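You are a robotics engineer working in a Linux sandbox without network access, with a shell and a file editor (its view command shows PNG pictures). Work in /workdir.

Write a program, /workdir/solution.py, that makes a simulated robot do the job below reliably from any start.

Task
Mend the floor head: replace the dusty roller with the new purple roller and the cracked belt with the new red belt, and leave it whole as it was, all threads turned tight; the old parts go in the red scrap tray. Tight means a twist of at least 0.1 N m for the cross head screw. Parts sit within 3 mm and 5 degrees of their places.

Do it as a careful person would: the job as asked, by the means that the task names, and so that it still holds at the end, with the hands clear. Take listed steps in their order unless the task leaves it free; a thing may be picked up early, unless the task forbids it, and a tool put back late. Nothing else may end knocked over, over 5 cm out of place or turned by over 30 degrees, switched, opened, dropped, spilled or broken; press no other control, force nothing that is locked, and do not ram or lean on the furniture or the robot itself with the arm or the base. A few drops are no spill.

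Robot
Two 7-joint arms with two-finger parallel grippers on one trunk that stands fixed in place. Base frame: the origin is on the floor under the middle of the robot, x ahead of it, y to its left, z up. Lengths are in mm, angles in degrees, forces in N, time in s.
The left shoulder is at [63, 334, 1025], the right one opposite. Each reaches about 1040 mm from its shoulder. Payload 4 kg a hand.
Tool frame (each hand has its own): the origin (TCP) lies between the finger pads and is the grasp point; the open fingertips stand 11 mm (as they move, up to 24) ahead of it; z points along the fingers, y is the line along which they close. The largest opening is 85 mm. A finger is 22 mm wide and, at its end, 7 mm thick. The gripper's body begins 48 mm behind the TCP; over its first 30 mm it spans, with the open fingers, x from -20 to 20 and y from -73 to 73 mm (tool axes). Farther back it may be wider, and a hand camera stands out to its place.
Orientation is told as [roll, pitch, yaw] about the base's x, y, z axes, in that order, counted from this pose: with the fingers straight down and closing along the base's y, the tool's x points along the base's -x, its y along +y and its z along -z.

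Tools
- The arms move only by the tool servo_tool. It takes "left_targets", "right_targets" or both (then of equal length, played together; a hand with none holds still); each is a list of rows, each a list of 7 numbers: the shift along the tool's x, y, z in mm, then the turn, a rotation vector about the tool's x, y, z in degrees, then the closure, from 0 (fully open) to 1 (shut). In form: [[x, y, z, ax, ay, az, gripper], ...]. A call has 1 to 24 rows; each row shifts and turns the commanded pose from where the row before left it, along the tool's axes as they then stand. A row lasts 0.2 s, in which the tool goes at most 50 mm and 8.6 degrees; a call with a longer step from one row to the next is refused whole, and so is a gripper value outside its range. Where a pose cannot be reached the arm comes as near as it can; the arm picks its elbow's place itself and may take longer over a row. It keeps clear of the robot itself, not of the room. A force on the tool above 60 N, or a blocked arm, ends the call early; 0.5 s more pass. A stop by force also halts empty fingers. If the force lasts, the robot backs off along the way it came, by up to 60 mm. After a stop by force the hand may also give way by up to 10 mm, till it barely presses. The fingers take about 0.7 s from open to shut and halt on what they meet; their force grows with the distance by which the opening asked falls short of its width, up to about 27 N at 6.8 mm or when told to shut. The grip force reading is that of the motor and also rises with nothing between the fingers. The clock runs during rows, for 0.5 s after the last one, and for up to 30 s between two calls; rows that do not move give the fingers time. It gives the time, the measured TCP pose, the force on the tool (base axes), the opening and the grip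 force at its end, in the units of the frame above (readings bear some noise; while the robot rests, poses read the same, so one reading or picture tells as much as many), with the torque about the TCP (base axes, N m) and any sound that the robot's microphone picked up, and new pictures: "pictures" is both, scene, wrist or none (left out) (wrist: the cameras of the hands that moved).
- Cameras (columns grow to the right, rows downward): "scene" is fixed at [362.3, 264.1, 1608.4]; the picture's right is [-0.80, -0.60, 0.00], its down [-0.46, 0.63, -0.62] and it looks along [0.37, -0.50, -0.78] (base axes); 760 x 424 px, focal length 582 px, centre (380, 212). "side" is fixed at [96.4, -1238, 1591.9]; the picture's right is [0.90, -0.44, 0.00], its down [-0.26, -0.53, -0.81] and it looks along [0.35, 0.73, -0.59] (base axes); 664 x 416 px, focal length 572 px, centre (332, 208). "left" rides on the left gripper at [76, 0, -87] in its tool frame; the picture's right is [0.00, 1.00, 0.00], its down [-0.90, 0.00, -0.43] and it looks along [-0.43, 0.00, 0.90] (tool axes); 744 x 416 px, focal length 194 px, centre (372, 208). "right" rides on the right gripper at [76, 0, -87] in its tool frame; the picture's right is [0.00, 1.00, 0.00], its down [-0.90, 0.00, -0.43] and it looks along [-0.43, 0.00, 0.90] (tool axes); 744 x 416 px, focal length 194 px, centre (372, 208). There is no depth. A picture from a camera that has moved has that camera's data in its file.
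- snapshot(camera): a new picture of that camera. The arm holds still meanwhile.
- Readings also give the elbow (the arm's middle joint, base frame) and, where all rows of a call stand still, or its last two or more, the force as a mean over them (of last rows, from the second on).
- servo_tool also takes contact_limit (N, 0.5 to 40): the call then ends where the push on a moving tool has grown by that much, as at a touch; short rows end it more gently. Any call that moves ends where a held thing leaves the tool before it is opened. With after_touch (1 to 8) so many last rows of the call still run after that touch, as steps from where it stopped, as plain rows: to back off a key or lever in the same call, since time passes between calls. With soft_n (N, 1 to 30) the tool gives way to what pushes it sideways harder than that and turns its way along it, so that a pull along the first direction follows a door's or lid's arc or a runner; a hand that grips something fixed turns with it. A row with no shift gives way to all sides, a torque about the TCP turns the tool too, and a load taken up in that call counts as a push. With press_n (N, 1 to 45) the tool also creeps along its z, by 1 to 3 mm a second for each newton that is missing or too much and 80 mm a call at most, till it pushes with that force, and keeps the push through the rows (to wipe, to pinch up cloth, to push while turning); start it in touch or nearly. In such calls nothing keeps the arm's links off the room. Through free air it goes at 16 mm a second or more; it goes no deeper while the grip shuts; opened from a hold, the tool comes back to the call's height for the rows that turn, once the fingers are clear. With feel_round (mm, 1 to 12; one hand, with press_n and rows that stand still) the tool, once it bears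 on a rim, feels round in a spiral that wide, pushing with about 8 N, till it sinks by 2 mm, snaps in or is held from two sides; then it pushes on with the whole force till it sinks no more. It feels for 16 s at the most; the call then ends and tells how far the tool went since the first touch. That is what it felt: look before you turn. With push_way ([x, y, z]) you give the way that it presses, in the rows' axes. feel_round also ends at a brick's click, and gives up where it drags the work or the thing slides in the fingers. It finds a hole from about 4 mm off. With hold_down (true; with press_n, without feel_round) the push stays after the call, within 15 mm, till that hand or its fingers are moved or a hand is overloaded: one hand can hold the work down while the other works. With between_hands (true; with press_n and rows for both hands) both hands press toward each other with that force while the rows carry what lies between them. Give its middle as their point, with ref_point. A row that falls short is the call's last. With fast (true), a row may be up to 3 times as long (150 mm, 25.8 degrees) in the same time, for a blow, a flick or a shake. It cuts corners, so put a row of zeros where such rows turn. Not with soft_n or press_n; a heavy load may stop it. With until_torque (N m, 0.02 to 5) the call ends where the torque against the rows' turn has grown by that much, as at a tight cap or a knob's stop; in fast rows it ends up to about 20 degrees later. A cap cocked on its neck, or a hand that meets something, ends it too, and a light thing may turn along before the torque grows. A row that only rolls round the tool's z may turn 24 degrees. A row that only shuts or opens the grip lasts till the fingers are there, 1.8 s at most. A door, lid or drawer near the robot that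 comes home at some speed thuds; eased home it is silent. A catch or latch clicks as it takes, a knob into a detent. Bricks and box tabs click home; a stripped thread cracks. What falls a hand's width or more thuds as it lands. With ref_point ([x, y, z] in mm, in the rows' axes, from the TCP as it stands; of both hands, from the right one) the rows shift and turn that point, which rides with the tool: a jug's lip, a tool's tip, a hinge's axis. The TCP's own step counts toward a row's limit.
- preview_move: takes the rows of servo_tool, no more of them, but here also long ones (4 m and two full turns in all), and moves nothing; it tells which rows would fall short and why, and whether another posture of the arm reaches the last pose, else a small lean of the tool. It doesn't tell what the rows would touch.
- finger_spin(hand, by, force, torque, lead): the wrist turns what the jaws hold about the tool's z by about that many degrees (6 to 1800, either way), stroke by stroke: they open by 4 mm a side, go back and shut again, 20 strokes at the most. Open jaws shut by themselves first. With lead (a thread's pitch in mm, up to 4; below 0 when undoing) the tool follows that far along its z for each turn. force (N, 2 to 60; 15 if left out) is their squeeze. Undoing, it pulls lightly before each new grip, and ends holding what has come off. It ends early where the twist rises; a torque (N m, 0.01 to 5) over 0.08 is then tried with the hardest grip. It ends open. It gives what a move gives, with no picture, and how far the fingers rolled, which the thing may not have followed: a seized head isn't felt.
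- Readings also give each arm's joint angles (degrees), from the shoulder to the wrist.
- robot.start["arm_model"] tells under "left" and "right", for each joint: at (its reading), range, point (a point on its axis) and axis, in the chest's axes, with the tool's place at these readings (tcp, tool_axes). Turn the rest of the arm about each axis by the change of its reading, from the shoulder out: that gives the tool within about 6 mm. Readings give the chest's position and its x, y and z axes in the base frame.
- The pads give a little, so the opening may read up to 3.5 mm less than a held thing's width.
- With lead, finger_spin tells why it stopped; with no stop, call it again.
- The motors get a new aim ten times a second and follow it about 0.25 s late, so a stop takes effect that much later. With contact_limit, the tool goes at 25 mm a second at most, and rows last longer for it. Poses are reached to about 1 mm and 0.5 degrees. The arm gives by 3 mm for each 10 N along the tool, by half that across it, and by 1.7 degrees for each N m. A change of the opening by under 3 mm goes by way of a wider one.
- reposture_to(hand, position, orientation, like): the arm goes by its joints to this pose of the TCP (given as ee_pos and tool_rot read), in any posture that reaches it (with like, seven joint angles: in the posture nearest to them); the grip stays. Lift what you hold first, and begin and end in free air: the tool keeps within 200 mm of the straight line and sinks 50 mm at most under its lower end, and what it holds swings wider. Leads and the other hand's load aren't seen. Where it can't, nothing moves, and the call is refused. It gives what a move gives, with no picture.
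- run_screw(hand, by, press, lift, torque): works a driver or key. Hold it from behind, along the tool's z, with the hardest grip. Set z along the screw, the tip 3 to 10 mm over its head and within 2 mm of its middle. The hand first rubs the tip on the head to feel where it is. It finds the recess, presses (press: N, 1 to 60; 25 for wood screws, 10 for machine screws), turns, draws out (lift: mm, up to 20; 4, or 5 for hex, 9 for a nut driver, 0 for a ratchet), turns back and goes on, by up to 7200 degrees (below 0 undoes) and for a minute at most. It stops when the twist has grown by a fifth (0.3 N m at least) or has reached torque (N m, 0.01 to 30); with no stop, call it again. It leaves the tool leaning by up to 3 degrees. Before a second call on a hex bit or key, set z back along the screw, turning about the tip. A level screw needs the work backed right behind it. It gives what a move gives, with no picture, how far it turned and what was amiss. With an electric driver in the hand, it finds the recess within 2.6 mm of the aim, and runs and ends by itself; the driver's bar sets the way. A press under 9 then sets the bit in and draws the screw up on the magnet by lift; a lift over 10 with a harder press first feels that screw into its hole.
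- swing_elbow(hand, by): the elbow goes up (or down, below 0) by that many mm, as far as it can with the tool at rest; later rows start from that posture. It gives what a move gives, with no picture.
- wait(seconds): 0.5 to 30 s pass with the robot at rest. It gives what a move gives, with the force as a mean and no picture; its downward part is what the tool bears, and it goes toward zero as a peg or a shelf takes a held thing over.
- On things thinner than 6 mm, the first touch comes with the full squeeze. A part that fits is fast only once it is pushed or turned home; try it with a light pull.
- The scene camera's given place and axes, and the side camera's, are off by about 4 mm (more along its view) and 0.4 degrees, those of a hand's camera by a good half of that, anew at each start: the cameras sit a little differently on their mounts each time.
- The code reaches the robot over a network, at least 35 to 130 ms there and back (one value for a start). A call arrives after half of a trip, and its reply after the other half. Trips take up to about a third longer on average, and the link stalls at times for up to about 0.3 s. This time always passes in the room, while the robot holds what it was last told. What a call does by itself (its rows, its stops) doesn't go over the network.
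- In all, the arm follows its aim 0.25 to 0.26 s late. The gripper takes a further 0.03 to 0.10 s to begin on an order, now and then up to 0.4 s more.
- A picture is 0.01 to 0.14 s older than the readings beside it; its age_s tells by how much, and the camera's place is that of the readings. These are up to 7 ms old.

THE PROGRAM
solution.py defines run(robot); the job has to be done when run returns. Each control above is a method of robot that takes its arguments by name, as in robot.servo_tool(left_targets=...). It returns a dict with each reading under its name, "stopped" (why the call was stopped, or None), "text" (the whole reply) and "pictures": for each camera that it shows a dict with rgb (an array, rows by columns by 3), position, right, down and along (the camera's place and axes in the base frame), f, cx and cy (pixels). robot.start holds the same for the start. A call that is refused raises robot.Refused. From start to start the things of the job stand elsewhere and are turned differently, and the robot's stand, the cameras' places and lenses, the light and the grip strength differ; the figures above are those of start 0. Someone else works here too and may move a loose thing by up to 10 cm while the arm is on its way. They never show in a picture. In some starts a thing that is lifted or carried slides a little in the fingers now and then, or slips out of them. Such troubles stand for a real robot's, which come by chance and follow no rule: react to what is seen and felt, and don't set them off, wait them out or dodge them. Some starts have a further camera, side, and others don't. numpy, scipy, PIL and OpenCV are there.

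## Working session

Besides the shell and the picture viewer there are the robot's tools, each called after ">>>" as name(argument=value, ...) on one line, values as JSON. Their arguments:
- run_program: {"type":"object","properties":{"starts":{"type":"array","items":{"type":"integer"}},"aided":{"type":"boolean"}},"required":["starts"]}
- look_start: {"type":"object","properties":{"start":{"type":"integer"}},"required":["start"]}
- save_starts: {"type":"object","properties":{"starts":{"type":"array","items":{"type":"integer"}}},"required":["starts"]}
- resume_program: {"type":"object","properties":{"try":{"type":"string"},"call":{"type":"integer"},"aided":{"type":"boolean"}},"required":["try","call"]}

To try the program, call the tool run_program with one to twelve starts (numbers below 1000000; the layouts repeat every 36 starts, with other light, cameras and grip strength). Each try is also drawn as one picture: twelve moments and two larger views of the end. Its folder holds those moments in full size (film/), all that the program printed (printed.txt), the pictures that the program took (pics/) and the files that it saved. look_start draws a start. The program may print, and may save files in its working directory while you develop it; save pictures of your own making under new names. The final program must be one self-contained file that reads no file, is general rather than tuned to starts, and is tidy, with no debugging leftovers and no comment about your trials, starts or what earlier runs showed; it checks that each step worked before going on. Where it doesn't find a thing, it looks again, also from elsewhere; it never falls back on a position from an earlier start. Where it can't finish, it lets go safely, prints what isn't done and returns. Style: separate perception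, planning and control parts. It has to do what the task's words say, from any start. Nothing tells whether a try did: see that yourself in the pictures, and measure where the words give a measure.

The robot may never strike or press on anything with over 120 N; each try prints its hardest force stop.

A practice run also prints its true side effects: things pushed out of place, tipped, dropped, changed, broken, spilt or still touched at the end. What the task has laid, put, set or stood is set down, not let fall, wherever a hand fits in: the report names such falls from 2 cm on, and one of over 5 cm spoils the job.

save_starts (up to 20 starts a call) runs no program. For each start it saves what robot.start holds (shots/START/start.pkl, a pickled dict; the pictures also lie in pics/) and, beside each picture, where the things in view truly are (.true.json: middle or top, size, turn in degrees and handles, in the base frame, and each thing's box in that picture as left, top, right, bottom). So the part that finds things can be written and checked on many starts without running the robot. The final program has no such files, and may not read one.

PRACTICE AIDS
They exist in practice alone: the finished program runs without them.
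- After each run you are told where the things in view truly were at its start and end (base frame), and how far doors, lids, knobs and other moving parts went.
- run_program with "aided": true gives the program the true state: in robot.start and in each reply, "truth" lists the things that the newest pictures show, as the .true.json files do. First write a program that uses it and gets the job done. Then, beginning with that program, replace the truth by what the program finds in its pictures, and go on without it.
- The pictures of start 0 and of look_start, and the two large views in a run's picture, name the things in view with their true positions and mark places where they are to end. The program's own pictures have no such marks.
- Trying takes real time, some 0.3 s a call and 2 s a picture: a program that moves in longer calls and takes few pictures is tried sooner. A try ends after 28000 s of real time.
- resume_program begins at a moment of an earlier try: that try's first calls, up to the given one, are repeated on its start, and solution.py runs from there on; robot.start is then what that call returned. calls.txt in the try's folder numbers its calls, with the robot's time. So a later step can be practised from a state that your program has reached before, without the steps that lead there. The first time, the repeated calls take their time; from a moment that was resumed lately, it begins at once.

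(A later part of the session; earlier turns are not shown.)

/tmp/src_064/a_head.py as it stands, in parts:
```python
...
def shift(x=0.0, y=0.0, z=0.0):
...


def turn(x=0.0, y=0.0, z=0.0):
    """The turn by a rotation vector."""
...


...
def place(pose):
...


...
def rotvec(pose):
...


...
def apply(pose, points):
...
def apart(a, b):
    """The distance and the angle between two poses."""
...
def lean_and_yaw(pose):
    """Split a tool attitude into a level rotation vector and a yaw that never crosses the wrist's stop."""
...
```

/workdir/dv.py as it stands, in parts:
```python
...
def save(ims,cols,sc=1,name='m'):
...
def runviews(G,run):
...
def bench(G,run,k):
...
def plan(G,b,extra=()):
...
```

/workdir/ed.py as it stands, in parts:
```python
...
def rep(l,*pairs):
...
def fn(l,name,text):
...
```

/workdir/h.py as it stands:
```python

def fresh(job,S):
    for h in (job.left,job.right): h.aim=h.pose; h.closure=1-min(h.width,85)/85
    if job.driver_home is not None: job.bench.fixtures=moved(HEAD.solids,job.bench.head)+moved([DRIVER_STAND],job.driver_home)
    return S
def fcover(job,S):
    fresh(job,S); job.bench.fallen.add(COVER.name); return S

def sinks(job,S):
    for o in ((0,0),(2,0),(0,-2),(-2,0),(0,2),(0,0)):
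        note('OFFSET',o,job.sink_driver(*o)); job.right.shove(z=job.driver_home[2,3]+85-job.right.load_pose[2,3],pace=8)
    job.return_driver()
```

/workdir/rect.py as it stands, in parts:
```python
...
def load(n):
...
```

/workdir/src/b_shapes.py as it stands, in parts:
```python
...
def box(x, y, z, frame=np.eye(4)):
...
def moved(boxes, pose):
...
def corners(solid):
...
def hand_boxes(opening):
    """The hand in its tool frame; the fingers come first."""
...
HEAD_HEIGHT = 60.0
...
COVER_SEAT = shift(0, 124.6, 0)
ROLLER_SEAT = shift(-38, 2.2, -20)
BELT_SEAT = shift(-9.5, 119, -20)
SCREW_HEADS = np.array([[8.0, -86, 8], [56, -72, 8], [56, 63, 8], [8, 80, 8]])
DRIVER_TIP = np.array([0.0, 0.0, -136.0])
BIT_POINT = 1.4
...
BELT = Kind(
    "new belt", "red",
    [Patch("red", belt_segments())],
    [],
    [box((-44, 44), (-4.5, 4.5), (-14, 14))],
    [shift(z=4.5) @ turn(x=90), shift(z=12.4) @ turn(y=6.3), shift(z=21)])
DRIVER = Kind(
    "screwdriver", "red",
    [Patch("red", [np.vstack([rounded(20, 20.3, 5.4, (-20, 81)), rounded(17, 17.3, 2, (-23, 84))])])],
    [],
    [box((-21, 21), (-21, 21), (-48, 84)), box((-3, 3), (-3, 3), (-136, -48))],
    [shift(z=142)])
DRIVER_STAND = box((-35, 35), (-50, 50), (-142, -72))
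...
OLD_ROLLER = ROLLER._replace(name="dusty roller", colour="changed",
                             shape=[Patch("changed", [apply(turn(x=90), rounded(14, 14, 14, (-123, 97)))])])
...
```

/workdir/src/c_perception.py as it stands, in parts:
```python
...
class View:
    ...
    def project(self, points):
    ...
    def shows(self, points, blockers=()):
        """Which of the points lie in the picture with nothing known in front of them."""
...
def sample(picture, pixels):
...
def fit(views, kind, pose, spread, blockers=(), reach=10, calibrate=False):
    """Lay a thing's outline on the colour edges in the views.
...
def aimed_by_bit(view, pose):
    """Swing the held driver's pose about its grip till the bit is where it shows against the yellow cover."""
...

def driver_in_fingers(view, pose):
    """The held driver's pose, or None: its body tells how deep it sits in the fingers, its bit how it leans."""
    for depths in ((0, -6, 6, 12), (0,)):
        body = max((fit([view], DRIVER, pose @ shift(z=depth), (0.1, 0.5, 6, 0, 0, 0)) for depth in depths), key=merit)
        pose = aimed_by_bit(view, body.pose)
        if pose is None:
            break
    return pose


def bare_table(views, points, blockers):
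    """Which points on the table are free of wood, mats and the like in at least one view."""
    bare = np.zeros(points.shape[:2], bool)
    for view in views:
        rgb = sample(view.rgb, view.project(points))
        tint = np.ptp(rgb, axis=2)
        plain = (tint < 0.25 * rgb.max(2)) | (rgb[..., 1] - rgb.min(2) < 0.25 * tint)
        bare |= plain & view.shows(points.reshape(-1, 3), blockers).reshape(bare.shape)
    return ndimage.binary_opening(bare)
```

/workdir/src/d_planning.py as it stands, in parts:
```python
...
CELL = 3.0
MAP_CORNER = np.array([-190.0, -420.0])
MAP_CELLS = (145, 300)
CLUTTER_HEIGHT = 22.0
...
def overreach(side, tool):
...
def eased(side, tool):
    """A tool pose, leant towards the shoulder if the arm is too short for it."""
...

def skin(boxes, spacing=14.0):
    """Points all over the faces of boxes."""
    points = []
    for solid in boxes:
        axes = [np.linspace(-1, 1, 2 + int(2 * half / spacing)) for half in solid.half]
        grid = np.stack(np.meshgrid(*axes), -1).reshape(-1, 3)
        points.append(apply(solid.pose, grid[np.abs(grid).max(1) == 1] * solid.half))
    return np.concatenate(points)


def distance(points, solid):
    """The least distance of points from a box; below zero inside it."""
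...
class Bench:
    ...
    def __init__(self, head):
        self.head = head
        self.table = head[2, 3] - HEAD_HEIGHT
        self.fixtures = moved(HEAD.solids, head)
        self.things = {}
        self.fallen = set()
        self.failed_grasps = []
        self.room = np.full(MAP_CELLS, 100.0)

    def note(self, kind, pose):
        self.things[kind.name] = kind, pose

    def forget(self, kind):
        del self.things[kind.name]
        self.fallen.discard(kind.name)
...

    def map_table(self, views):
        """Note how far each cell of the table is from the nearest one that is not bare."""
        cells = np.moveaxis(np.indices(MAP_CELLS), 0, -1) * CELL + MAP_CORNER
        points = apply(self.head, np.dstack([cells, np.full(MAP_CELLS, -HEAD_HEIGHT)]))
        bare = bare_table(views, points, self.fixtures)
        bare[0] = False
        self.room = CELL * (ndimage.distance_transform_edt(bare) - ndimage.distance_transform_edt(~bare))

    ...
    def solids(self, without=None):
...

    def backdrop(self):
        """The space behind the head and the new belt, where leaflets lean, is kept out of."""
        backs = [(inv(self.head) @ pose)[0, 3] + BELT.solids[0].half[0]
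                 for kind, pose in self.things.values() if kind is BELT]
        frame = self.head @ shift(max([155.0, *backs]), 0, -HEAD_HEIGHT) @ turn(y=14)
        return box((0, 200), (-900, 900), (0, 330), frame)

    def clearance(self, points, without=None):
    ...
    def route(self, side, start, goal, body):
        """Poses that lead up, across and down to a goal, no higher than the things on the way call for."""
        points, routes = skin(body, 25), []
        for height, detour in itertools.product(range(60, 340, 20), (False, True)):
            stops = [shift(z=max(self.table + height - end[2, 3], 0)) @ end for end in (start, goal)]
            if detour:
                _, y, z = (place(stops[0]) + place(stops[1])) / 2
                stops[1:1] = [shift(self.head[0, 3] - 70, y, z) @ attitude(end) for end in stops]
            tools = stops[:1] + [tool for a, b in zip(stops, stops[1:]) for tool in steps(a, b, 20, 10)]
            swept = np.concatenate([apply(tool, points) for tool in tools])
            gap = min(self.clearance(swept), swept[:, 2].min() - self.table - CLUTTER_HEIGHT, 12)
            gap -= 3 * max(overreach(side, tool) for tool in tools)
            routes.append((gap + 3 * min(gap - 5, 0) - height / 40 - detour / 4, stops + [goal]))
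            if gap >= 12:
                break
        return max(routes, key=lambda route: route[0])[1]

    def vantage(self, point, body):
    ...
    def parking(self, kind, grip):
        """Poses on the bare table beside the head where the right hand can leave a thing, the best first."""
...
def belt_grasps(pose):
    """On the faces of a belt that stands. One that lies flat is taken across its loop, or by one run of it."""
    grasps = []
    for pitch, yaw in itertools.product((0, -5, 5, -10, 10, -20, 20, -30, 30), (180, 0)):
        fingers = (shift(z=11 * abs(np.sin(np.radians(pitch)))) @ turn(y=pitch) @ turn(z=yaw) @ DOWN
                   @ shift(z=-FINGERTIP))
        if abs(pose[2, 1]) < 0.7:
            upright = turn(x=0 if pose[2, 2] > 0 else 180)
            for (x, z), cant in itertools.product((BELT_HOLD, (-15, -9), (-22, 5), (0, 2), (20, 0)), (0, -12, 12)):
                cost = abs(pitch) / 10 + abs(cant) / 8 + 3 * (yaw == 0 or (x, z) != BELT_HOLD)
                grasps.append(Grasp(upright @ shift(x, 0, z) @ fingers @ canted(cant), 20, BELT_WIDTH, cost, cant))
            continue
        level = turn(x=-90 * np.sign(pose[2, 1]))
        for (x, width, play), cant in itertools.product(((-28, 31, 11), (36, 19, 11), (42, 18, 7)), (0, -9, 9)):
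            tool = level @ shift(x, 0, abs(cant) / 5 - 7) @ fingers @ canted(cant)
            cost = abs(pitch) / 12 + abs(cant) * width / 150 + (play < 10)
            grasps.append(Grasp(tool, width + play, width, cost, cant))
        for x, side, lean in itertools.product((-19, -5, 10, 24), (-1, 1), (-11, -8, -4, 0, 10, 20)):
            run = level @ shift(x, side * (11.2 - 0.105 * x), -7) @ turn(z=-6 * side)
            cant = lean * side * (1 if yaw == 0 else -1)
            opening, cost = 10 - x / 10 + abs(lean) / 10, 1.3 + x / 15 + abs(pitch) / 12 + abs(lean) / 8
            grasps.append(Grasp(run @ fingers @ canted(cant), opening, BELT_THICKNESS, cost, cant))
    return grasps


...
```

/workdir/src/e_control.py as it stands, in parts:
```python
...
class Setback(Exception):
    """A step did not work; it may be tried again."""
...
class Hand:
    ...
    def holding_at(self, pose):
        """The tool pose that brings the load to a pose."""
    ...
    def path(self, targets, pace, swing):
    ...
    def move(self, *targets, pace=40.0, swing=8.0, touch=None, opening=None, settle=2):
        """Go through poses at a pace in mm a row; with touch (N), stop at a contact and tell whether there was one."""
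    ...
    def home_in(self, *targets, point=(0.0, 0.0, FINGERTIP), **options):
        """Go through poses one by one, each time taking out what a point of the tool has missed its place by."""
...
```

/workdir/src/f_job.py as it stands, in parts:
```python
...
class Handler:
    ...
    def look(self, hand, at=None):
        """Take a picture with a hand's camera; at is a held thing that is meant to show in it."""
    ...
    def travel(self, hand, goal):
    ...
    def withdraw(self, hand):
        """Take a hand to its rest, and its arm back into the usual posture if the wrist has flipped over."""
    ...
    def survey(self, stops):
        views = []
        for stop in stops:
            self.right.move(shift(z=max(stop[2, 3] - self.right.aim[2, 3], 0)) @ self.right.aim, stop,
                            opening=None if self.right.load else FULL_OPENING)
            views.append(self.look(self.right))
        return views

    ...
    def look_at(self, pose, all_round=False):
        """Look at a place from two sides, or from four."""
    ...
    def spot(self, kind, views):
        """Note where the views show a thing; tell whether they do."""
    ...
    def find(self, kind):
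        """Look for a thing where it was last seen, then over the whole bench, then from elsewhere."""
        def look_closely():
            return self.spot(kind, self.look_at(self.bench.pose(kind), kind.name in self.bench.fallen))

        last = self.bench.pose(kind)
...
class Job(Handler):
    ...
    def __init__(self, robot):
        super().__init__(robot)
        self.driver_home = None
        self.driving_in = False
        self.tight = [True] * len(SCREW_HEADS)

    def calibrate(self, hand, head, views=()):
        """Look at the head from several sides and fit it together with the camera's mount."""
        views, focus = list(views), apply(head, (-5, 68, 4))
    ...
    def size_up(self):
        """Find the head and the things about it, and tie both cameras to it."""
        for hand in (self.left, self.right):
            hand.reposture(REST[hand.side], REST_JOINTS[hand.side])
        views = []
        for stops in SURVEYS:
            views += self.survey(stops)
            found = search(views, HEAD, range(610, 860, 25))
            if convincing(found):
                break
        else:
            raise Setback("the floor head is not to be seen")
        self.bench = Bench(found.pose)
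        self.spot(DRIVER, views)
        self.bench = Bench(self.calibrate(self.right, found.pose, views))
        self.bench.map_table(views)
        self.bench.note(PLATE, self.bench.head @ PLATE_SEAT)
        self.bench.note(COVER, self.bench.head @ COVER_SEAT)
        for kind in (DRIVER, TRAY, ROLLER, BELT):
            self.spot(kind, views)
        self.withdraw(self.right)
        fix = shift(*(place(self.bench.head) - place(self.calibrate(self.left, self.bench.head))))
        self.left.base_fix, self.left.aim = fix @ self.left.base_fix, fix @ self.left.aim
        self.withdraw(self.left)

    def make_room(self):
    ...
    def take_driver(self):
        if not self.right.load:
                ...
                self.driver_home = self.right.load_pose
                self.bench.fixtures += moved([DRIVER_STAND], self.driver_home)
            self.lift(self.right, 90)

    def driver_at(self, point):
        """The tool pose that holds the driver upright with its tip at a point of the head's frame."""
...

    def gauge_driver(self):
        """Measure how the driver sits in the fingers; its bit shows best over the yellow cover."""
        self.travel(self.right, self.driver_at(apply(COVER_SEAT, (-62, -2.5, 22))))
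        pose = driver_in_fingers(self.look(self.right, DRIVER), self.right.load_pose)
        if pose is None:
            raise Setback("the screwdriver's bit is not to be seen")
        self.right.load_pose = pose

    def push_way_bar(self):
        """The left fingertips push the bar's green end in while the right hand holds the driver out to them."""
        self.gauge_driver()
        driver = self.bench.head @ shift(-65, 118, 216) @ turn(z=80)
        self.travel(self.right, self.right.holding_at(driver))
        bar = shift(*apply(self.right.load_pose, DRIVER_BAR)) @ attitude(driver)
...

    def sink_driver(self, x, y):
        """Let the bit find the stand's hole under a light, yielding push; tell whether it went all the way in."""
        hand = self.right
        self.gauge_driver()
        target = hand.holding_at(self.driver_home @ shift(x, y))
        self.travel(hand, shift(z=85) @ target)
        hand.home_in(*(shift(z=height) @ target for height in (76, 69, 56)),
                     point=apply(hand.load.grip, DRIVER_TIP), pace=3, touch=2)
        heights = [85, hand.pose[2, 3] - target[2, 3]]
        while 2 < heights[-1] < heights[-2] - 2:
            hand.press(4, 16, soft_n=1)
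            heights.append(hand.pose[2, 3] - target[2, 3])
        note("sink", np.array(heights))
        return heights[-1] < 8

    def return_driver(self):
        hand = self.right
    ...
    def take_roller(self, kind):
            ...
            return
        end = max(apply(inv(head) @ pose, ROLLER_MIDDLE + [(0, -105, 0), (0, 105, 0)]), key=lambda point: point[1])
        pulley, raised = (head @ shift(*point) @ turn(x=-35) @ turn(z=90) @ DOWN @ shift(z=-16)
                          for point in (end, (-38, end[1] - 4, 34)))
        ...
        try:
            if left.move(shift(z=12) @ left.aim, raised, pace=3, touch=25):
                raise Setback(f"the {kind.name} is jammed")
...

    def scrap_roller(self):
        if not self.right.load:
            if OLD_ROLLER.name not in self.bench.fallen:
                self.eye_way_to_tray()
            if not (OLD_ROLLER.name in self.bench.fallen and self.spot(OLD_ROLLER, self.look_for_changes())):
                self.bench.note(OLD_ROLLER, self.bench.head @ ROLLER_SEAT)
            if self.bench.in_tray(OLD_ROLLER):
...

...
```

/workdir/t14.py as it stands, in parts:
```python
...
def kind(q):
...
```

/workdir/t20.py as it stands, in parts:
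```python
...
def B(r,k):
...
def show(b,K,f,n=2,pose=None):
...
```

```bash
cd /workdir && grep -A14 "^137 " runs/067_start80/log.txt | grep -v VIEW | cut -c1-150; grep -B6 "^116 " runs/067_start80/log.txt | cut -c1-150;  grep -h "SPOT sole" runs/067_*/log.txt; grep -l "plate caught" runs/0[56]*/log.txt; grep -n -A45 "^def search" src/c_perception.py
```

```text
137 r 5  741.8,-214.8,873.9   -2.2,-7.8,23.3 F 0.5,1,0.1 M 0.03,0.03,-0.01 w 85.2  J 20,56,30,51,-27,69,-153
SPOT sole plate None | T 
139 r 14  638.6,-501.8,1010.5   -0.2,-6,4.9 F 0.1,0.1,-0.6 M 0.01,-0.01,-0.01 w 85.2  J -1,40,35,59,-25,81,-143
141 r 8  640.7,-280.2,1011.5   -0.8,-5.9,9.9 F -0.3,-0.1,0.3 M -0.03,0,-0.02 w 85.2  J 22,37,35,65,-21,77,-160
143 r 8  618.9,-70.5,1008.5   -2,-5.5,20.2 F -0.3,0.6,0.4 M 0.01,0.02,0.02 w 85.2  J 39,42,32,55,-19,81,-173
SPOT sole plate [ 712.6 -283.3  785.7] [0.  0.  0.1] | T 
146 r 1  618.9,-70.7,1008.5   -2,-5.5,20.2 F 0.5,0.5,0.6 M 0.01,0,0.03 w 32.3  J 39,42,32,55,-19,81,-173
147 r 12  744.1,-292.5,880.6   0.2,-0.1,90.3 F -0.2,1.5,0.3 M -0.01,0.04,0.03 w 32.3  J 6,62,15,33,-14,85,-88
149 r 7 c 742.2,-291.6,853.4   0.3,-0.1,90.2 F -0.3,0.1,-0.4 M 0,-0.01,0 w 32.3  J 7,63,15,37,-14,81,-87
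150 r 5 c 742.3,-290.1,835.4   0.3,-0.1,90.2 F 0,-0.2,0.7 M 0.03,-0.04,-0.01 w 32.3  J 7,63,15,38,-14,78,-87
110 r 1  755.9,-188.7,865.7   -0.5,-2.8,24.7 F 0.4,0.8,1.6 M -0.03,-0.03,-0.04 w 32.0  J 16,65,23,30,-21,83,-160
111 r 11  713.8,-270.9,882.6   0.2,-0.4,89.9 F 0.2,0.1,0.5 M 0.03,0.02,0.03 w 32.0  J 9,56,12,46,-11,78,-90
112 VIEW 24 right
113 r 8 c 715.1,-271.9,851.9   0.2,-0.4,89.9 F -0.3,-0.1,0.1 M 0.01,0.02,0 w 32.0  J 9,58,12,48,-11,74,-89
114 r 5 c 713.2,-270.5,835.8   0.2,-0.4,89.9 F 0.1,-0.3,-1.2 M -0.01,0.02,0.02 w 32.0  J 9,58,12,50,-11,72,-89
115 r 7 c 714.3,-271.9,807.4   0.2,-0.4,89.9 F -0.7,-0.8,0.1 M -0.02,0.01,0.03 w 32.0 row 7: touch J 9,60,12,51,-11,69,-89
116 r 1  714.2,-272,808.3   0.2,-0.4,89.9 F 0.4,0.4,0.4 M -0.01,0.01,0.02 w 32.0  J 9,60,12,51,-11,69,-89
SPOT sole plate [ 684.8 -264.3  785.5] [-0.  -0.   0.1] | T 
SPOT sole plate [ 684.4 -264.5  785.7] [-0.   0.   0.1] | T 
SPOT sole plate [ 751.5 -283.3  785.7] [ 0.  -0.   0.2] | T 
SPOT sole plate [ 683.6 -263.3  785.7] [0.  0.  0.1] | T 
SPOT sole plate None | T 
SPOT sole plate None | T 
SPOT sole plate [ 712.6 -283.3  785.7] [0.  0.  0.1] | T 
SPOT sole plate [ 750.9 -278.9  785.7] [ 0.  -0.   0.4] | T 
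SPOT sole plate [ 686.8 -262.7  786.7] [-0.  0. -0.] | T 
SPOT sole plate [ 754.5 -281.5  786.7] [ 0.  -0.  -0.3] | T 
SPOT sole plate [ 685.7 -263.5  786.1] [-0.   0.   0.1] | T 
SPOT sole plate [ 754.1 -281.7  786.1] [0.  0.  0.3] | T 
SPOT sole plate [ 684.  -263.6  786. ] [ 0.  -0.   0.1] | T 
SPOT sole plate [ 751.  -278.7  786. ] [0.  0.  0.2] | T 
SPOT sole plate [ 684.7 -262.4  786.3] [-0. -0.  0.] | T 
SPOT sole plate [ 752.1 -278.6  786.3] [ 0.  -0.   0.5] | T 
SPOT sole plate [ 685.5 -262.5  786.5] [-0.  0. -0.] | T 
SPOT sole plate [ 751.9 -279.6  786.5] [ 0. -0. -0.] | T 
SPOT sole plate [ 686.2 -263.9  785.5] [-0.  0.  0.] | T 
runs/053_start39/log.txt
runs/067_start80/log.txt
221:def search(views, kind, levels, blockers=(), last=None, fallen=False):
222-    """The best fit of a thing anywhere in the views, or None.
223-
224-    The plate and the standing cover look alike from both ends, so they are taken to face about as they last did.
225-    """
226-    rests = [shift(z=level) @ rest for rest in (tumbles(kind) if fallen else kind.rests) for level in levels]
227-    poses = [pose for view in views for pose in guesses(view, kind, rests)]
228-    if last is not None and (kind is PLATE or kind is COVER):
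229-        poses = [pose for pose in poses if pose[:3, 0] @ last[:3, 0] > 0 or pose[2, 2] < 0.8]
230-    poses.sort(key=lambda pose: -sum(overlap(view, patch, pose, blockers) for view in views for patch in kind.shape))
231-    chosen = []
232-    for pose in poses:
233-        if len(chosen) < (50 if fallen else 12) and all(max(apart(pose, other)) > 10 + 5 * fallen for other in chosen):
234-            chosen.append(pose)
235-    fits = (fit(views, kind, pose, freedoms(kind, pose, fallen), blockers) for pose in chosen)
236-    return max(fits, key=merit, default=None)
237-
238-
239-def freedoms(kind, pose, fallen):
240-    """How far a lying thing may be from a guess, in its own axes. The plate's thin stripe hardly tells its height."""
241-    if fallen:
242-        return [15, 15, 15, 10, 0 if extent(kind)[1].argmax() == 1 else 10, 10]
243-    upright = np.abs(pose[2, :3]) > 0.7
244-    return [*np.where(upright, 0 if kind is PLATE else 5, 20), *np.where(upright, 10, 0.02)]
245-
246-
247-def bristle_match(view, pose):
248-    """How well the roller's bristle rows lie on their colours and break up the purple of its body."""
249-    eye = apply(inv(pose), place(view.camera))[::2]
250-    purple = view.layer("purple")[0]
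251-    body = np.percentile(sample(purple, view.project(apply(pose, bristle_tufts(0) * [0, 1, 0]))), 70) + 1
252-    match = 0.0
253-    for row, colour in enumerate((None, "yellow", "green")):
254-        tufts = bristle_tufts(row)
255-        rays = (eye - tufts[:, ::2]) / norm(eye - tufts[:, ::2], axis=1, keepdims=True)
256-        in_line = np.abs(tufts[:, 0] * rays[:, 1] - tufts[:, 2] * rays[:, 0]) < 11
257-        in_front = (tufts[:, ::2] * rays).sum(1) > 0
258-        shown, pixels = view.shows(apply(pose, tufts)), view.project(apply(pose, tufts))
259-        match += 2 * (0.6 - np.clip(sample(purple, pixels).ravel() / body, 0, 1))[shown & in_line & in_front].sum()
260-        if colour:
261-            match += (sample(view.layer(colour)[1], pixels).ravel() - 0.5)[shown & (in_front | ~in_line)].sum()
262-    return match
263-
264-
265-def rolled(views, pose, flips=(0, 180)):
266-    """Turn a fitted roller end for end and about its axis till its bristle rows match."""
```

```bash
cd /workdir && cp -r src /tmp/src_067 && cat ed.py && cat src/x_dev.py | head -90
```

```text
import glob
def rep(l,*pairs):
    p=glob.glob('/workdir/src/%s_*.py'%l)[0]; s=open(p).read()
    for a,b in zip(pairs[::2],pairs[1::2]):
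        assert s.count(a)==1,(s.count(a),a); s=s.replace(a,b)
    open(p,'w').write(s)
def fn(l,name,text):
    import re
    p=glob.glob('/workdir/src/%s_*.py'%l)[0]; s=open(p).read()
    m=re.search(r'^( *)def %s\('%name,s,re.M); n=len(m.group(1))
    e=re.compile(r'\n+(?= {0,%d}[^\s])|\n+\Z'%n).search(s,m.end())
    t=text.strip('\n'); s=s[:m.start()]+t+s[e.start():] if t else s[:m.start()]+s[e.end():]
    open(p,'w').write(s)

# ---------------- dev only
import pickle as _pk, time as _tm, traceback as _tb, base64 as _b64, zlib as _zl
np.set_printoptions(precision=1, suppress=True, linewidth=200)
_D=dict(n=0,views=[],truth=None,job=None)
def note(*a):
    with open('log.txt','a') as f: print(*a,file=f)
_ask=Link.ask
def _ask2(self,control,**k):
    try: r=_ask(self,control,**k)
    except Setback as e: note('REFUSED',control,e); raise
    _D['n']+=1
    if control=='snapshot':
        _D['truth']=r.get('truth'); _D['pic']=r['pictures'][k['camera']]
    elif control=='preview_move':
        if 'every row is in reach' not in r['text']: note(_D['n'],'preview',r['text'][:260].replace('\n',' '),len(list(k.values())[0]))
    else:
        s='left' if 'left_targets' in k else 'right'
        ex=[l for l in r['text'].split('\n') if not l.startswith(('left_','right_','chest','t:','right joints allow','stops so','left joints allow'))]
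        ex=' / '.join(ex).replace('stopped in row','row').replace(' (right hand)','').replace("the force on the tool changed by as much as was asked; the commanded pose now lies on the row's line, as far along as the tool got",'touch')[:200]
        f=lambda v:','.join('%g'%x for x in v)
        note(_D['n'],s[0],len(k.get(s+'_targets',[])),''.join(o[0] for o in k if 'targets' not in o),f(r[s+'_ee_pos']),' ',f(r[s+'_tool_rot']),'F',f(r[s+'_contact_force']),'M',f(r[s+'_moment']),'w',r[s+'_gripper_width'],ex,'J',','.join('%d'%x for x in r[s+'_joint angles']))
    return r
Link.ask=_ask2
_look=Handler.look
def _look2(self,hand,at=None):
    v=_look(self,hand,at); p=dict(_D['pic']); i=len(_D['views']); _D['views'].append(0)
    cv2.imwrite('v%03d.png'%i,p.pop('rgb')[...,::-1])
    with open('views.pkl','ab') as f: _pk.dump(dict(pic=p,side=hand.side,mount=hand.mount_fix,base=hand.base_fix,blockers=[tuple(b) for b in v.blockers],truth=_D['truth'],right=self.right.pose,left=self.left.pose,grip=self.right.load.grip if self.right.load else None,head=self.bench.head if self.bench else None),f)
    note(_D['n'],'VIEW',i,hand.side); return v
Handler.look=_look2
_NAMES={'sole plate':'grey sole plate','belt cover':'yellow belt cover','new roller':'purple roller','new belt':'red belt','screwdriver':'electric cross screwdriver','scrap tray':'scrap','dusty roller':'dusty roller','cracked belt':'cracked'}
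def _tru(kind):
    return ' ; '.join(' '.join(str(t[k]).replace('.0,',',').replace('.0]',']') for k in ('centre','yaw','tilt','pivot','axis') if t.get(k) is not None) for t in _D['truth'] or [] if t['name'].startswith(_NAMES[kind.name]))
_REF={'sole plate':(-30.5,8,6),'belt cover':(0,-2.5,-13),'new roller':(0,13,0),'dusty roller':(0,13,0),'screwdriver':(0,0,-136)}
def _ps(kind,P): return '%s %s'%(apply(P,_REF.get(kind.name,(0,0,0))),rotvec(P))
_spot=Handler.spot
def _spot2(self,kind,views):
    r=_spot(self,kind,views); note('SPOT',kind.name,_ps(kind,self.bench.pose(kind)) if r else None,'| T',_tru(kind)); return r
Handler.spot=_spot2
_fit=in_fingers
def in_fingers(*a,**k):
    r=_fit(*a,**k); _D['fit']=r; return r
_gauge=Handler.gauge
def _gauge2(self,h,*a):
    g=h.load.grip; K=h.load.kind
    try: return _gauge(self,h,*a)
    finally:
        d=inv(g)@h.load.grip; note('GAUGE',K.name,_ps(K,h.load_pose),'d',place(d),rotvec(d),'%.2f %d'%_D['fit'][1:],'| T',_tru(K))
Handler.gauge=_gauge2
_gd=Job.gauge_driver
def _gd2(self):
    _gd(self); P=self.right.load_pose; note('TIP',apply(inv(self.bench.head)@P,DRIVER_TIP)+[685,-268,780],rotvec(P),'| T',_tru(DRIVER).split(';')[-1])
Job.gauge_driver=_gd2
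_KINDS={k.name:k for k in list(globals().values()) if isinstance(k,Kind)}
def _state(job):
    S={k:v for k,v in vars(job).items() if k not in('link','left','right','bench','earlier_views')}
    H={h.side:dict(vars(h),link=None,load=h.load and (h.load.kind.name,*h.load[1:])) for h in (job.left,job.right)}
    B=job.bench and dict(vars(job.bench),things={n:p for n,(k,p) in job.bench.things.items()},fixtures=[tuple(b) for b in job.bench.fixtures])
    return dict(S=S,H=H,B=B,n=_D['n'])
def _restore(job,st):
    vars(job).update(st['S']); _D['n']=st['n']
    for h in (job.left,job.right):
        d=st['H'][h.side]; vars(h).update(d,link=job.link,load=d['load'] and Load(_KINDS[d['load'][0]],*d['load'][1:]))
    B=st['B']; job.bench=Bench(B['head']); vars(job.bench).update(B,things={n:(_KINDS[n],p) for n,p in B['things'].items()},fixtures=[Box(*b) for b in B['fixtures']])
_D['out']=[]
def _sb(self,m): Exception.__init__(self,m); note('SETBACK',m); _D['out'].append('%d:%s'%(_D.get('step',-1),m[4:34]))
Setback.__init__=_sb
def run(robot):
    job=Job(robot); t0=_tm.time(); out=_D['out']
    _FIRST,_LAST,hook=0,_END,_HOOK
    if robot.start['t']>0:
        _,_FIRST,_LAST,hook,st=min(_STATES,key=lambda s:abs(s[0]-robot.start['t'])); _restore(job,_pk.loads(_zl.decompress(_b64.b64decode(st))))
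    S=job.steps()
    if hook: S=globals()[hook](job,S) or []
    i=_FIRST
    for i,(name,step) in list(enumerate(S))[_FIRST:_LAST]:
        _pk.dump(_state(job),open('state%d.pkl'%i,'wb')); note('STEP',i,name,'call',_D['n'],'t',job.link.reply['t'],'real %.0f'%(_tm.time()-t0))
        _D['step']=i
        try: bad=job.attempt(step,_TRIES)
        except Exception: note('CRASH',_tb.format_exc()); print(out,_tb.format_exc()[-100:]); return
        if bad: print('FAILED',out[-2:]); return
    _pk.dump(_state(job),open('state%d.pkl'%(i+1),'wb')); note('END real %.0f'%(_tm.time()-t0)); print('ok',len(out))
```

```bash
cd /workdir && cat > /tmp/e1.py <<'E'
import sys; sys.path.insert(0,'/workdir')
from ed import *
fn('f','sink_driver','''
    def sink_driver(self, x, y):
        """Lower the bit into the stand's hole, giving way wherever it binds; tell whether it went all the way in."""
        hand = self.right
        self.gauge_driver()
        target = hand.holding_at(self.driver_home @ shift(x, y))
        self.travel(hand, shift(z=85) @ target)
        hand.home_in(*(shift(z=height) @ target for height in (76, 69, 58, 46)),
                     point=apply(hand.load.grip, DRIVER_TIP), pace=3, touch=2)
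        heights = [50, hand.pose[2, 3] - target[2, 3]]
        while 4 < heights[-1] < heights[-2] - 0.5:
            hand.move(shift(z=-2 - heights[-1]) @ hand.pose, pace=4, touch=2 * len(heights) + 1)
            heights.append(hand.pose[2, 3] - target[2, 3])
        note("sink", np.array(heights))
        return heights[-1] < 10
''')
fn('f','gauge_driver','''
    def gauge_driver(self):
        """Measure how the driver sits in the fingers, twice if it has swung; its bit shows best over the cover."""
        hand = self.right
        for _ in range(2):
            self.travel(hand, self.driver_at(apply(COVER_SEAT, (-62, -2.5, 22))))
            before, pose = hand.load_pose, driver_in_fingers(self.look(hand, DRIVER), hand.load_pose)
            if pose is None:
                raise Setback("the screwdriver's bit is not to be seen")
            hand.load_pose = pose
            if apart(before, pose)[1] < 3:
                return
''')
fn('c','driver_in_fingers','''
def driver_in_fingers(view, last):
    """The held driver's pose, or None: its body tells how deep it sits in the fingers, its bit how it leans."""
    def refined(pose, depths):
        fits = (fit([view], DRIVER, pose @ shift(z=depth), (0.1, 0.5, 6, 0, 0, 0)) for depth in depths)
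        return aimed_by_bit(view, max(fits, key=merit).pose)

    for swing in (0, -7, 7, -14, 14):
        rough = refined(last @ turn(y=swing), (0, -6, 6, 12))
        if rough is not None:
            return refined(rough, (0,))
    return None
''')
fn('c','bare_table','''
def bare_table(views, points, blockers, before):
    """Which points on the table are free of wood, mats and the like in some view; unseen ones stay as before."""
    bare, seen = np.zeros((2, *before.shape), bool)
    for view in views:
        rgb = sample(view.rgb, view.project(points))
        tint = np.ptp(rgb, axis=2)
        plain = (tint < 0.25 * rgb.max(2)) | (rgb[..., 1] - rgb.min(2) < 0.25 * tint)
        shown = view.shows(points.reshape(-1, 3), blockers).reshape(before.shape)
        bare |= plain & shown
        seen |= shown
    return ndimage.binary_opening(np.where(seen, bare, before))
''')
fn('d','map_table','''
    def map_table(self, views, middle, radius):
        """Note which cells of the table round a point are bare, and how far each is from the nearest that is not."""
        cells = np.moveaxis(np.indices(MAP_CELLS), 0, -1) * CELL + MAP_CORNER
        points = apply(self.head, np.dstack([cells, np.full(MAP_CELLS, -HEAD_HEIGHT)]))
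        near, before = norm((points - middle)[..., :2], axis=2) < radius, self.room > 0
        bare = np.where(near, bare_table(views, points, self.fixtures, before), before)
        bare[0] = False
        self.room = CELL * (ndimage.distance_transform_edt(bare) - ndimage.distance_transform_edt(~bare))
''')
fn('d','backdrop','''
    def backdrop(self):
        """The space behind the head and behind any place of the new belt, where leaflets lean, is kept out of."""
        return box((0, 200), (-900, 900), (0, 330), self.head @ shift(self.depth, 0, -HEAD_HEIGHT) @ turn(y=14))
''')
rep('d','''        self.room = np.full(MAP_CELLS, 100.0)
''','''        self.room = np.zeros(MAP_CELLS)
        self.depth = 155.0
''','''        self.things[kind.name] = kind, pose
''','''        self.things[kind.name] = kind, pose
        if kind is BELT:
            self.depth = max(self.depth, apply(inv(self.head) @ pose, corners(BELT.solids[0]))[:, 0].max())
''',
'''            stops = [shift(z=max(self.table + height - end[2, 3], 0)) @ end for end in (start, goal)]
''','''            stops = [raised(side, end, self.table + height) for end in (start, goal)]
''',
'''            gap = min(self.clearance(swept), swept[:, 2].min() - self.table - CLUTTER_HEIGHT, 12)
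            gap -= 3 * max(overreach(side, tool) for tool in tools)
            routes.append((gap + 3 * min(gap - 5, 0) - height / 40 - detour / 4, stops + [goal]))
            if gap >= 12:
                break
        return max(routes, key=lambda route: route[0])[1]
''','''            gaps = [distance(swept, solid) for solid in self.solids() + [self.backdrop()]]
            gaps = np.array([*gaps, swept[:, 2].min() - self.table - CLUTTER_HEIGHT])
            risk = np.maximum(12 - gaps, 0).sum() + 3 * np.maximum(5 - gaps, 0).sum()
            risk += 12 * max(overreach(side, tool) for tool in tools)
            routes.append((risk + height / 40 + detour / 4, stops + [goal]))
            if not risk:
                break
        return min(routes, key=lambda route: route[0])[1]
''',
'''def skin(boxes, spacing=14.0):''','''def raised(side, tool, level):
    """A tool pose, brought up to a level if it is lower."""
    return eased(side, shift(z=level - tool[2, 3]) @ tool) if tool[2, 3] < level else tool


def skin(boxes, spacing=14.0):''',
'''side * (11.2 - 0.105 * x), -7)''','''side * (11.2 - 0.105 * x), abs(lean) / 5 - 7)''')
rep('f','''            self.right.move(shift(z=max(stop[2, 3] - self.right.aim[2, 3], 0)) @ self.right.aim, stop,
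''','''            self.right.move(raised("right", self.right.aim, stop[2, 3]), stop,
''',
'''            return self.spot(kind, self.look_at(self.bench.pose(kind), kind.name in self.bench.fallen))
''','''            views = self.look_at(self.bench.pose(kind), all_round=kind is BELT or kind.name in self.bench.fallen)
            if kind is BELT:
                self.bench.map_table(views, place(self.bench.pose(kind)), 90)
            return self.spot(kind, views)
''',
'''        self.bench.map_table(views)
''','''        self.bench.map_table(views, place(self.bench.head), np.inf)
''',
'''            self.spot(kind, views)
        self.withdraw(self.right)
''','''            self.spot(kind, views)
        if self.bench.pose(DRIVER) is None:
            self.find(DRIVER)
        self.bench.fixtures += moved([DRIVER_STAND], self.bench.pose(DRIVER))
        self.withdraw(self.right)
''',
'''                self.bench.fixtures += moved([DRIVER_STAND], self.driver_home)
''','',
'''        self.tight = [True] * len(SCREW_HEADS)

    def calibrate''','''        self.tight = [True] * len(SCREW_HEADS)
        self.old_roller_places = itertools.cycle((ROLLER_SEAT, ROLLER_PERCH))

    def calibrate''',
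'''    def scrap_roller(self):
''','''    def scrap_roller(self):
        """A roller that has fallen back into the head hardly shows as a change; the fingers feel for its pulley."""
''',
'''self.bench.note(OLD_ROLLER, self.bench.head @ ROLLER_SEAT)''','''self.bench.note(OLD_ROLLER, self.bench.head @ next(self.old_roller_places))''',
'''        pulley, raised = (head''','''        pulley, lifted = (head''','''left.aim, raised, pace=3''','''left.aim, lifted, pace=3''')
rep('b','''ROLLER_SEAT = shift(-38, 2.2, -20)
''','''ROLLER_SEAT = shift(-38, 2.2, -20)
# A roller whose pulley end has not found its slot and lies on top of it.
ROLLER_PERCH = ROLLER_SEAT @ shift(y=-92) @ turn(x=8) @ shift(y=92)
''')
E
python /tmp/e1.py; grep -n "raised" src/*.py | cut -c1-110
cat > /tmp/t3.py <<'E'
import sys; sys.path.insert(0,'/workdir')
from t20 import *
np.set_printoptions(precision=1)
for r in ('067_start74','067_start89'):
    V=runviews(G,r)
    for i in (21,22):
        v=V[i]; P=v.r['right']@v.r['grip']
        for sw in ((0,5,10,15,-5,-10,-15) if i==21 else (0,)):
            Q=driver_in_fingers(v,P@turn(y=sw)); print(r,i,sw,None if Q is None else (place(inv(P)@Q),rotvec(inv(P)@Q)))
E
python /tmp/t3.py
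```

```text
src/d_planning.py:33:def raised(side, tool, level):
src/d_planning.py:140:            stops = [raised(side, end, self.table + height) for end in (start, goal)]
src/f_job.py:64:            self.right.move(raised("right", self.right.aim, stop[2, 3]), stop,
067_start74 21 0 (array([-0. , -0.2, -0.2]), array([-0.1,  0.5,  0. ]))
067_start74 21 5 (array([-0.1, -0.1,  0. ]), array([-0.1,  0.6,  0. ]))
067_start74 21 10 (array([-0.1, -0.2, -0.1]), array([-0.1,  0.6,  0. ]))
067_start74 21 15 (array([-0. , -0.2, -0.2]), array([-0.1,  0.6,  0. ]))
067_start74 21 -5 (array([-0.1, -0.1, -0.2]), array([-0.1,  0.5, -0. ]))
067_start74 21 -10 (array([-0.1, -0.1, -0.2]), array([-0.1,  0.5, -0. ]))
067_start74 21 -15 (array([-0.3, -0.1, -0.2]), array([-0.1,  0.5, -0. ]))
067_start74 22 0 None
067_start89 21 0 (array([-0. , -0.2,  0.7]), array([-0., -0.,  0.]))
067_start89 21 5 (array([-0.1, -0.4,  0.9]), array([0.1, 0. , 0. ]))
067_start89 21 10 (array([-0. , -0.3,  0.8]), array([0., 0., 0.]))
067_start89 21 15 (array([-0. , -0.2,  0.7]), array([ 0., -0.,  0.]))
067_start89 21 -5 (array([-0.2, -0.1,  0.7]), array([-0.1, -0.1,  0. ]))
067_start89 21 -10 (array([-0.1, -0.1,  0.7]), array([-0.1, -0.1,  0. ]))
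067_start89 21 -15 (array([-0.4, -0.3,  0.8]), array([ 0. , -0.1, -0. ]))
067_start89 22 0 (array([ 0.1, -0.3, -0.7]), array([ 0.1, -9.9,  0. ]))
```

```bash
cd /workdir && cat > /tmp/e2.py <<'E'
import sys; sys.path.insert(0,'/workdir')
from ed import *
fn('c','driver_in_fingers','''
def driver_in_fingers(view, last):
    """The held driver's pose, or None: its body tells how deep it sits in the fingers, its bit how it leans."""
    def refined(pose, depths):
        fits = (fit([view], DRIVER, pose @ shift(z=depth), (0.1, 0.5, 6, 0, 0, 0)) for depth in depths)
        return aimed_by_bit(view, max(fits, key=merit).pose)

    for swing in (0, -4, 4, -8, 8, -12, 12, -16, 16):
        rough = refined(last @ turn(y=swing), (0, -6, 6, 12))
        if rough is not None:
            fine = refined(rough, (0,))
            return rough if fine is None else fine
    return None
''')
E
python /tmp/e2.py; python /tmp/t3.py | grep -v " 21 [0-9]"
cat > /tmp/t4.py <<'E'
import sys; sys.path.insert(0,'/workdir')
from t20 import *
np.set_printoptions(precision=1)
for r in ('067_start74','067_start89','067_start80'):
    V=runviews(G,r)
    for i in (20,21,22)[:2 if '80' in r else 3]:
        v=V[i]; P=v.r['right']@v.r['grip']
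        F=[fit([v],DRIVER,P@turn(y=s),(0.1,.5,6,0,5,0)) for s in (0,-10,10,-20,20)]; f=max(F,key=merit); print(r,i,place(inv(P)@f.pose),rotvec(inv(P)@f.pose),f[1:])
E
python /tmp/t4.py
```

```text
067_start74 21 -5 (array([-0.1, -0.1, -0.2]), array([-0.1,  0.5, -0. ]))
067_start74 21 -10 (array([-0.2, -0.1, -0.2]), array([-0.1,  0.5, -0. ]))
067_start74 21 -15 (array([-0.2, -0.1, -0.2]), array([-0.1,  0.5, -0. ]))
067_start74 22 0 (array([-0.1, -0.7,  0. ]), array([  0.6, -20.8,   0.1]))
067_start89 21 -5 (array([-0.2, -0.1,  0.7]), array([-0.1, -0.1,  0. ]))
067_start89 21 -10 (array([-0.2, -0.1,  0.7]), array([-0. , -0.1,  0. ]))
067_start89 21 -15 (array([-0.3, -0.3,  0.7]), array([ 0. , -0.1, -0. ]))
067_start89 22 0 (array([-0.1, -0.3, -0.6]), array([ 0.1, -9.9, -0. ]))
067_start74 20 [-0.5  0.1 -1.2] [ 0.   9.1 -0. ] (0.8314606741573034, 74)
067_start74 21 [-0.4 -0.5 -1.1] [-0.   8.9  0. ] (0.8333333333333334, 75)
067_start74 22 [ 0.1 -0.6 -0.3] [  0.  -16.9   0. ] (0.8666666666666667, 104)
067_start89 20 [-0.  -0.2 -0. ] [ 0.  -0.7  0. ] (0.6935483870967742, 86)
067_start89 21 [-0.   0.1  0.4] [-0.   1.3 -0. ] (0.8076923076923077, 63)
067_start89 22 [-0.1 -0.3  0.3] [ -0.  -17.1   0. ] (0.6597222222222222, 95)
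067_start80 20 [-0.2  0.1 -1.3] [ 0.   9.9 -0. ] (0.9054054054054054, 67)
067_start80 21 [-0.3  0.1 -0.7] [-0.   9.7  0. ] (0.92, 69)
```

```bash
cd /workdir && cat > /tmp/t4.py <<'E'
import sys; sys.path.insert(0,'/workdir')
from t20 import *
ims=[]
for r,i,s in (('067_start74',21,0),('067_start74',22,-9),('067_start89',22,-9)):
    v=runviews(G,r)[i]; pose=v.r['right']@v.r['grip']@turn(y=s)
    along, across = np.meshgrid(np.arange(-20, 60, 0.2), np.arange(-8, 8.1, 0.2), indexing="ij")
    rgb = sample(v.rgb, v.project(apply(pose, DRIVER_TIP + np.dstack([along, across, 0 * along]))))
    yellow = (rgb[..., 1] - rgb[..., 2]) / (rgb[..., 1] + 1)
    steel = yellow < 0.6 * np.percentile(yellow[:220], 70)
    ims+=[np.uint8(np.clip(rgb,0,255)),np.uint8(np.dstack([steel*255]*3))]; print(steel.sum(1)[::10])
save(ims,6,1)
E
python /tmp/t4.py
```

```text
[ 0  0  0  0  0  0  0  0  0  0 10 19 27 31 32 33 34 35 35 37 38 40 43 46 47 48 49 49 50 51 51 52 53 54 55 55 56 56 56 56]
[ 0  0  0  0  0  0  0  0  0  0  0  0  0  0  5 14 15 14 11 10 13 18 24 12 14 15 22 31 34 37 37 39 39 40 40 42 44 45 46 47]
[ 0  0  0  0  0  0  0  0  0  0  0  0 18 24 26 27 28 27 27 28 31 35 36 39 40 41 42 43 44 45 44 44 45 44 45 46 47 48 49 50]
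```

View /workdir/pics/m.png

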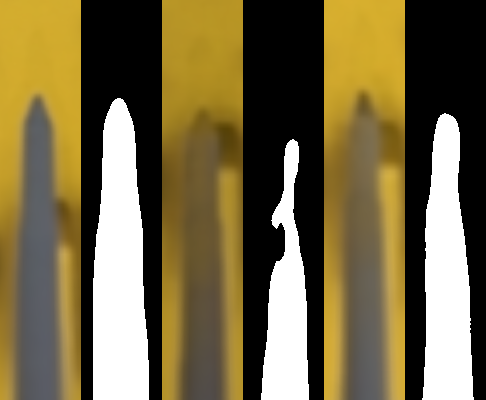

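```bash
cd /workdir && cat > /tmp/e3.py <<'E'
import sys; sys.path.insert(0,'/workdir')
from ed import *
rep('f','''fingers, twice if it has swung; its bit shows best over the cover."""
        hand = self.right
        for _ in range(2):''','''fingers, again if it has swung; its bit shows best over the cover."""
        hand = self.right
        for _ in range(4):''')
E
python /tmp/e3.py
cat > /tmp/t5.py <<'E'
import sys,re; sys.path.insert(0,'/workdir')
from t20 import *
r='067_start97'; b=B(r,8); V=runviews(G,r); b.map_table(V[45:47],place(b.pose(BELT)),90); show(b,BELT,belt_grasps,8); ims=[plan(G,b)[:400,150:560]]
r='067_start91'; b=B(r,1); b.fixtures+=moved([DRIVER_STAND],b.pose(DRIVER)); V=runviews(G,r); b.note(BELT,b.pose(BELT)); print(b.depth); b.map_table(V[11:13],place(b.pose(BELT)),90); g=show(b,BELT,belt_grasps,4)[0]; ims+=[plan(G,b)[:400,150:560]]
T=shift(z=45)@b.pose(BELT)@g.tool; grip=inv(g.tool); b.forget(BELT); goal=shift(z=40)@next(b.parking(BELT,grip))@g.tool
for s in b.route('right',T,goal,hand_boxes(3)+moved(BELT.solids,grip)): print(place(s),lean_and_yaw(s),overreach('right',s))
for P in (shift(845.7,-278,724.5)@turn(74.4,49,55.2),shift(868,-289,724.5)@turn(73.8,57.7,60.4)):
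    b.note(BELT,P); b.map_table(V[18:22],place(P),90); print(b.depth); show(b,BELT,belt_grasps,6)
ims+=[plan(G,b)[:400,150:560]]
save(ims,3,1.2)
E
python /tmp/t5.py
```

```text
   tip [-19.  -4.  13.] lean [ -2. -11.] yaw 108 w 3.1 cost 1.7 gap 8.8 room -8.4 1026 12.9s
   tip [-19.  -4.  13.] lean [ -2. -11.] yaw 288 w 3.1 cost 1.7 gap 8.8 room -8.4 1026 12.9s
   tip [-19.  -3.  13.] lean [ -6. -13.] yaw 108 w 3.1 cost 2.1 gap 11.1 room -8.6 1026 13.0s
   tip [-19.  -3.  13.] lean [ -6. -13.] yaw 288 w 3.1 cost 2.1 gap 11.1 room -8.6 1026 13.0s
   tip [-19.  -5.  13.] lean [  3. -10.] yaw 107 w 3.1 cost 1.3 gap 6.2 room -8.1 1026 13.0s
   tip [-19.  -5.  13.] lean [  3. -10.] yaw 287 w 3.1 cost 1.3 gap 6.2 room -8.1 1026 13.0s
   tip [-19.  -3.  12.] lean [  6. -19.] yaw 107 w 3.1 cost 2.5 gap 12.9 room -8.4 1026 13.0s
   tip [-19.  -3.  12.] lean [  6. -19.] yaw 287 w 3.1 cost 2.5 gap 12.9 room -8.4 1026 13.0s
192.32568531113793
   tip [10. -4. 11.] lean [  3. -12.] yaw 308 w 3.1 cost 3.8 gap 12.2 room 4.0 228 3.2s
   tip [10. -3. 11.] lean [ -1. -15.] yaw 308 w 3.1 cost 4.2 gap 7.9 room 4.0 228 3.2s
   tip [-5. -3. 12.] lean [ -3. -12.] yaw 308 w 3.1 cost 2.8 gap 5.1 room 4.0 228 3.2s
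   tip [-5. -3. 12.] lean [ -1. -15.] yaw 308 w 3.1 cost 3.2 gap 5.7 room 4.0 228 3.2s
[ 843. -343.  840.] (array([  3., -12.,   0.]), np.float64(307.9690481491502)) 0.0
[637. -55. 840.] (array([-11.,   4.,   0.]), np.float64(186.57952288017816)) 0.0
[637. -55. 784.] (array([-11.,   4.,   0.]), np.float64(186.57952288017816)) 0.0
192.32568531113793
   tip [-19.  -2.  13.] lean [ 17. -15.] yaw 254 w 3.1 cost 2.2 gap -3.4 room 4.0 302 3.9s
   tip [42. -3.  1.] lean [  5. -17.] yaw 67 w 18 cost 2.9 gap -4.6 room 4.0 302 3.9s
   tip [42. -3.  1.] lean [  5. -17.] yaw 247 w 18 cost 2.9 gap -4.6 room 4.0 302 3.9s
   tip [-19.  -2.  14.] lean [ 16. -19.] yaw 253 w 3.1 cost 2.7 gap -4.7 room 4.0 302 3.9s
   tip [-19.  -2.  14.] lean [ 16. -19.] yaw 73 w 3.1 cost 2.7 gap -4.7 room 4.0 302 4.0s
   tip [36. -4.  1.] lean [  0. -16.] yaw 248 w 19 cost 1.6 gap -5.3 room 4.0 302 4.0s
206.09774284055527
   tip [-28.  -3.   1.] lean [  8. -13.] yaw 256 w 31 cost 2.7 gap -3.5 room 4.0 98 1.5s
   tip [-19.  -1. -13.] lean [ 15. -18.] yaw 249 w 3.1 cost 3.0 gap -3.9 room 4.0 98 1.5s
   tip [-19.  -1. -13.] lean [ 15. -18.] yaw 69 w 3.1 cost 3.0 gap -3.9 room 4.0 98 1.5s
   tip [-28.  -1.   1.] lean [ 17. -16.] yaw 255 w 31 cost 3.5 gap -3.9 room 4.0 98 1.5s
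   tip [-28.  -3.   1.] lean [  8. -13.] yaw 76 w 31 cost 2.7 gap -6.7 room 4.0 98 1.6s
   tip [-19.  -3. -13.] lean [  6. -15.] yaw 70 w 3.1 cost 2.1 gap -7.0 room 4.0 98 1.6s
```

View /workdir/pics/m.png

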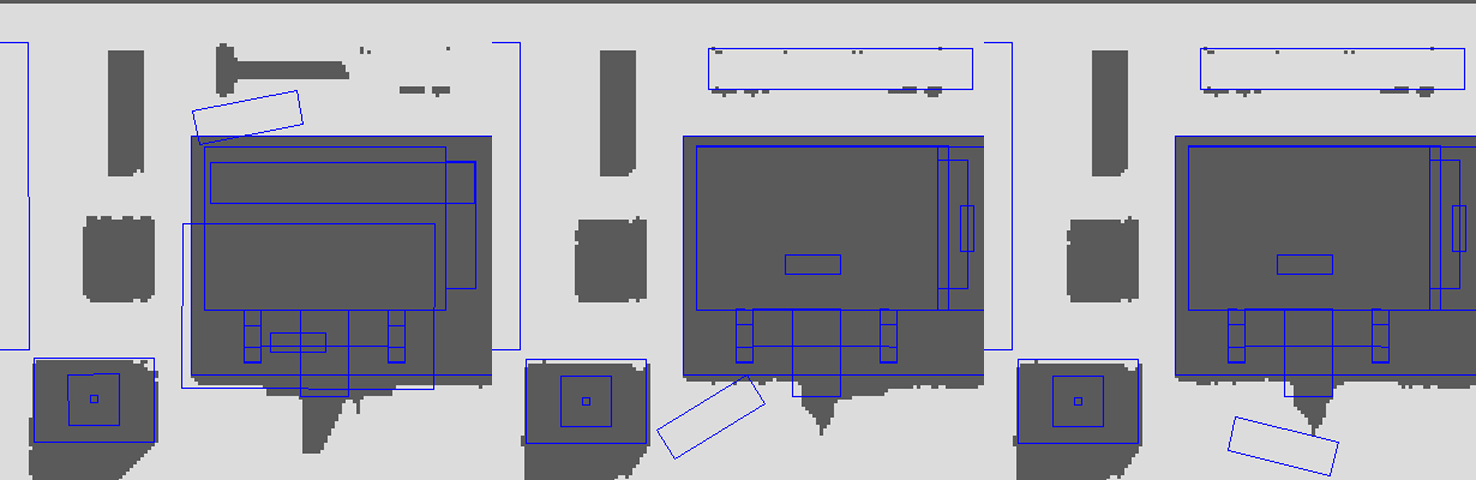

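```bash
cd /workdir && sed -i 's/for o in ((0,0),(2,0),(0,-2),(-2,0),(0,2),(0,0)):/for o in ((0,0),(1,0),(0,-1),(-1,0),(0,1),(0,0),(-2,0),(-1,1),(-1,-1),(0,0),(-1,0),(0,0)):/' h.py && python mk.py 14 7 067_start89:3:4:sinks 067_start74:3:4:fresh 067_start56:6:7:fresh 067_start97:8:9 && python chk.py | grep -v "in top"; grep -h "STEP 6" runs/067_start56/log.txt;  grep -n "^205 \|^ *205[ :.]" runs/067_start56/calls.txt | cut -c1-100
```

```text
resume 067_start89 call 92 t 196.1
resume 067_start74 call 92 t 200.3
resume 067_start56 call 174 t 350.4
resume 067_start97 call 236 t 460.2
unknown attrs set()
unused fcover
STEP 6 scrap the dusty roller call 174 t 350.4 real 460
205:205 409.0 s servo_tool
```

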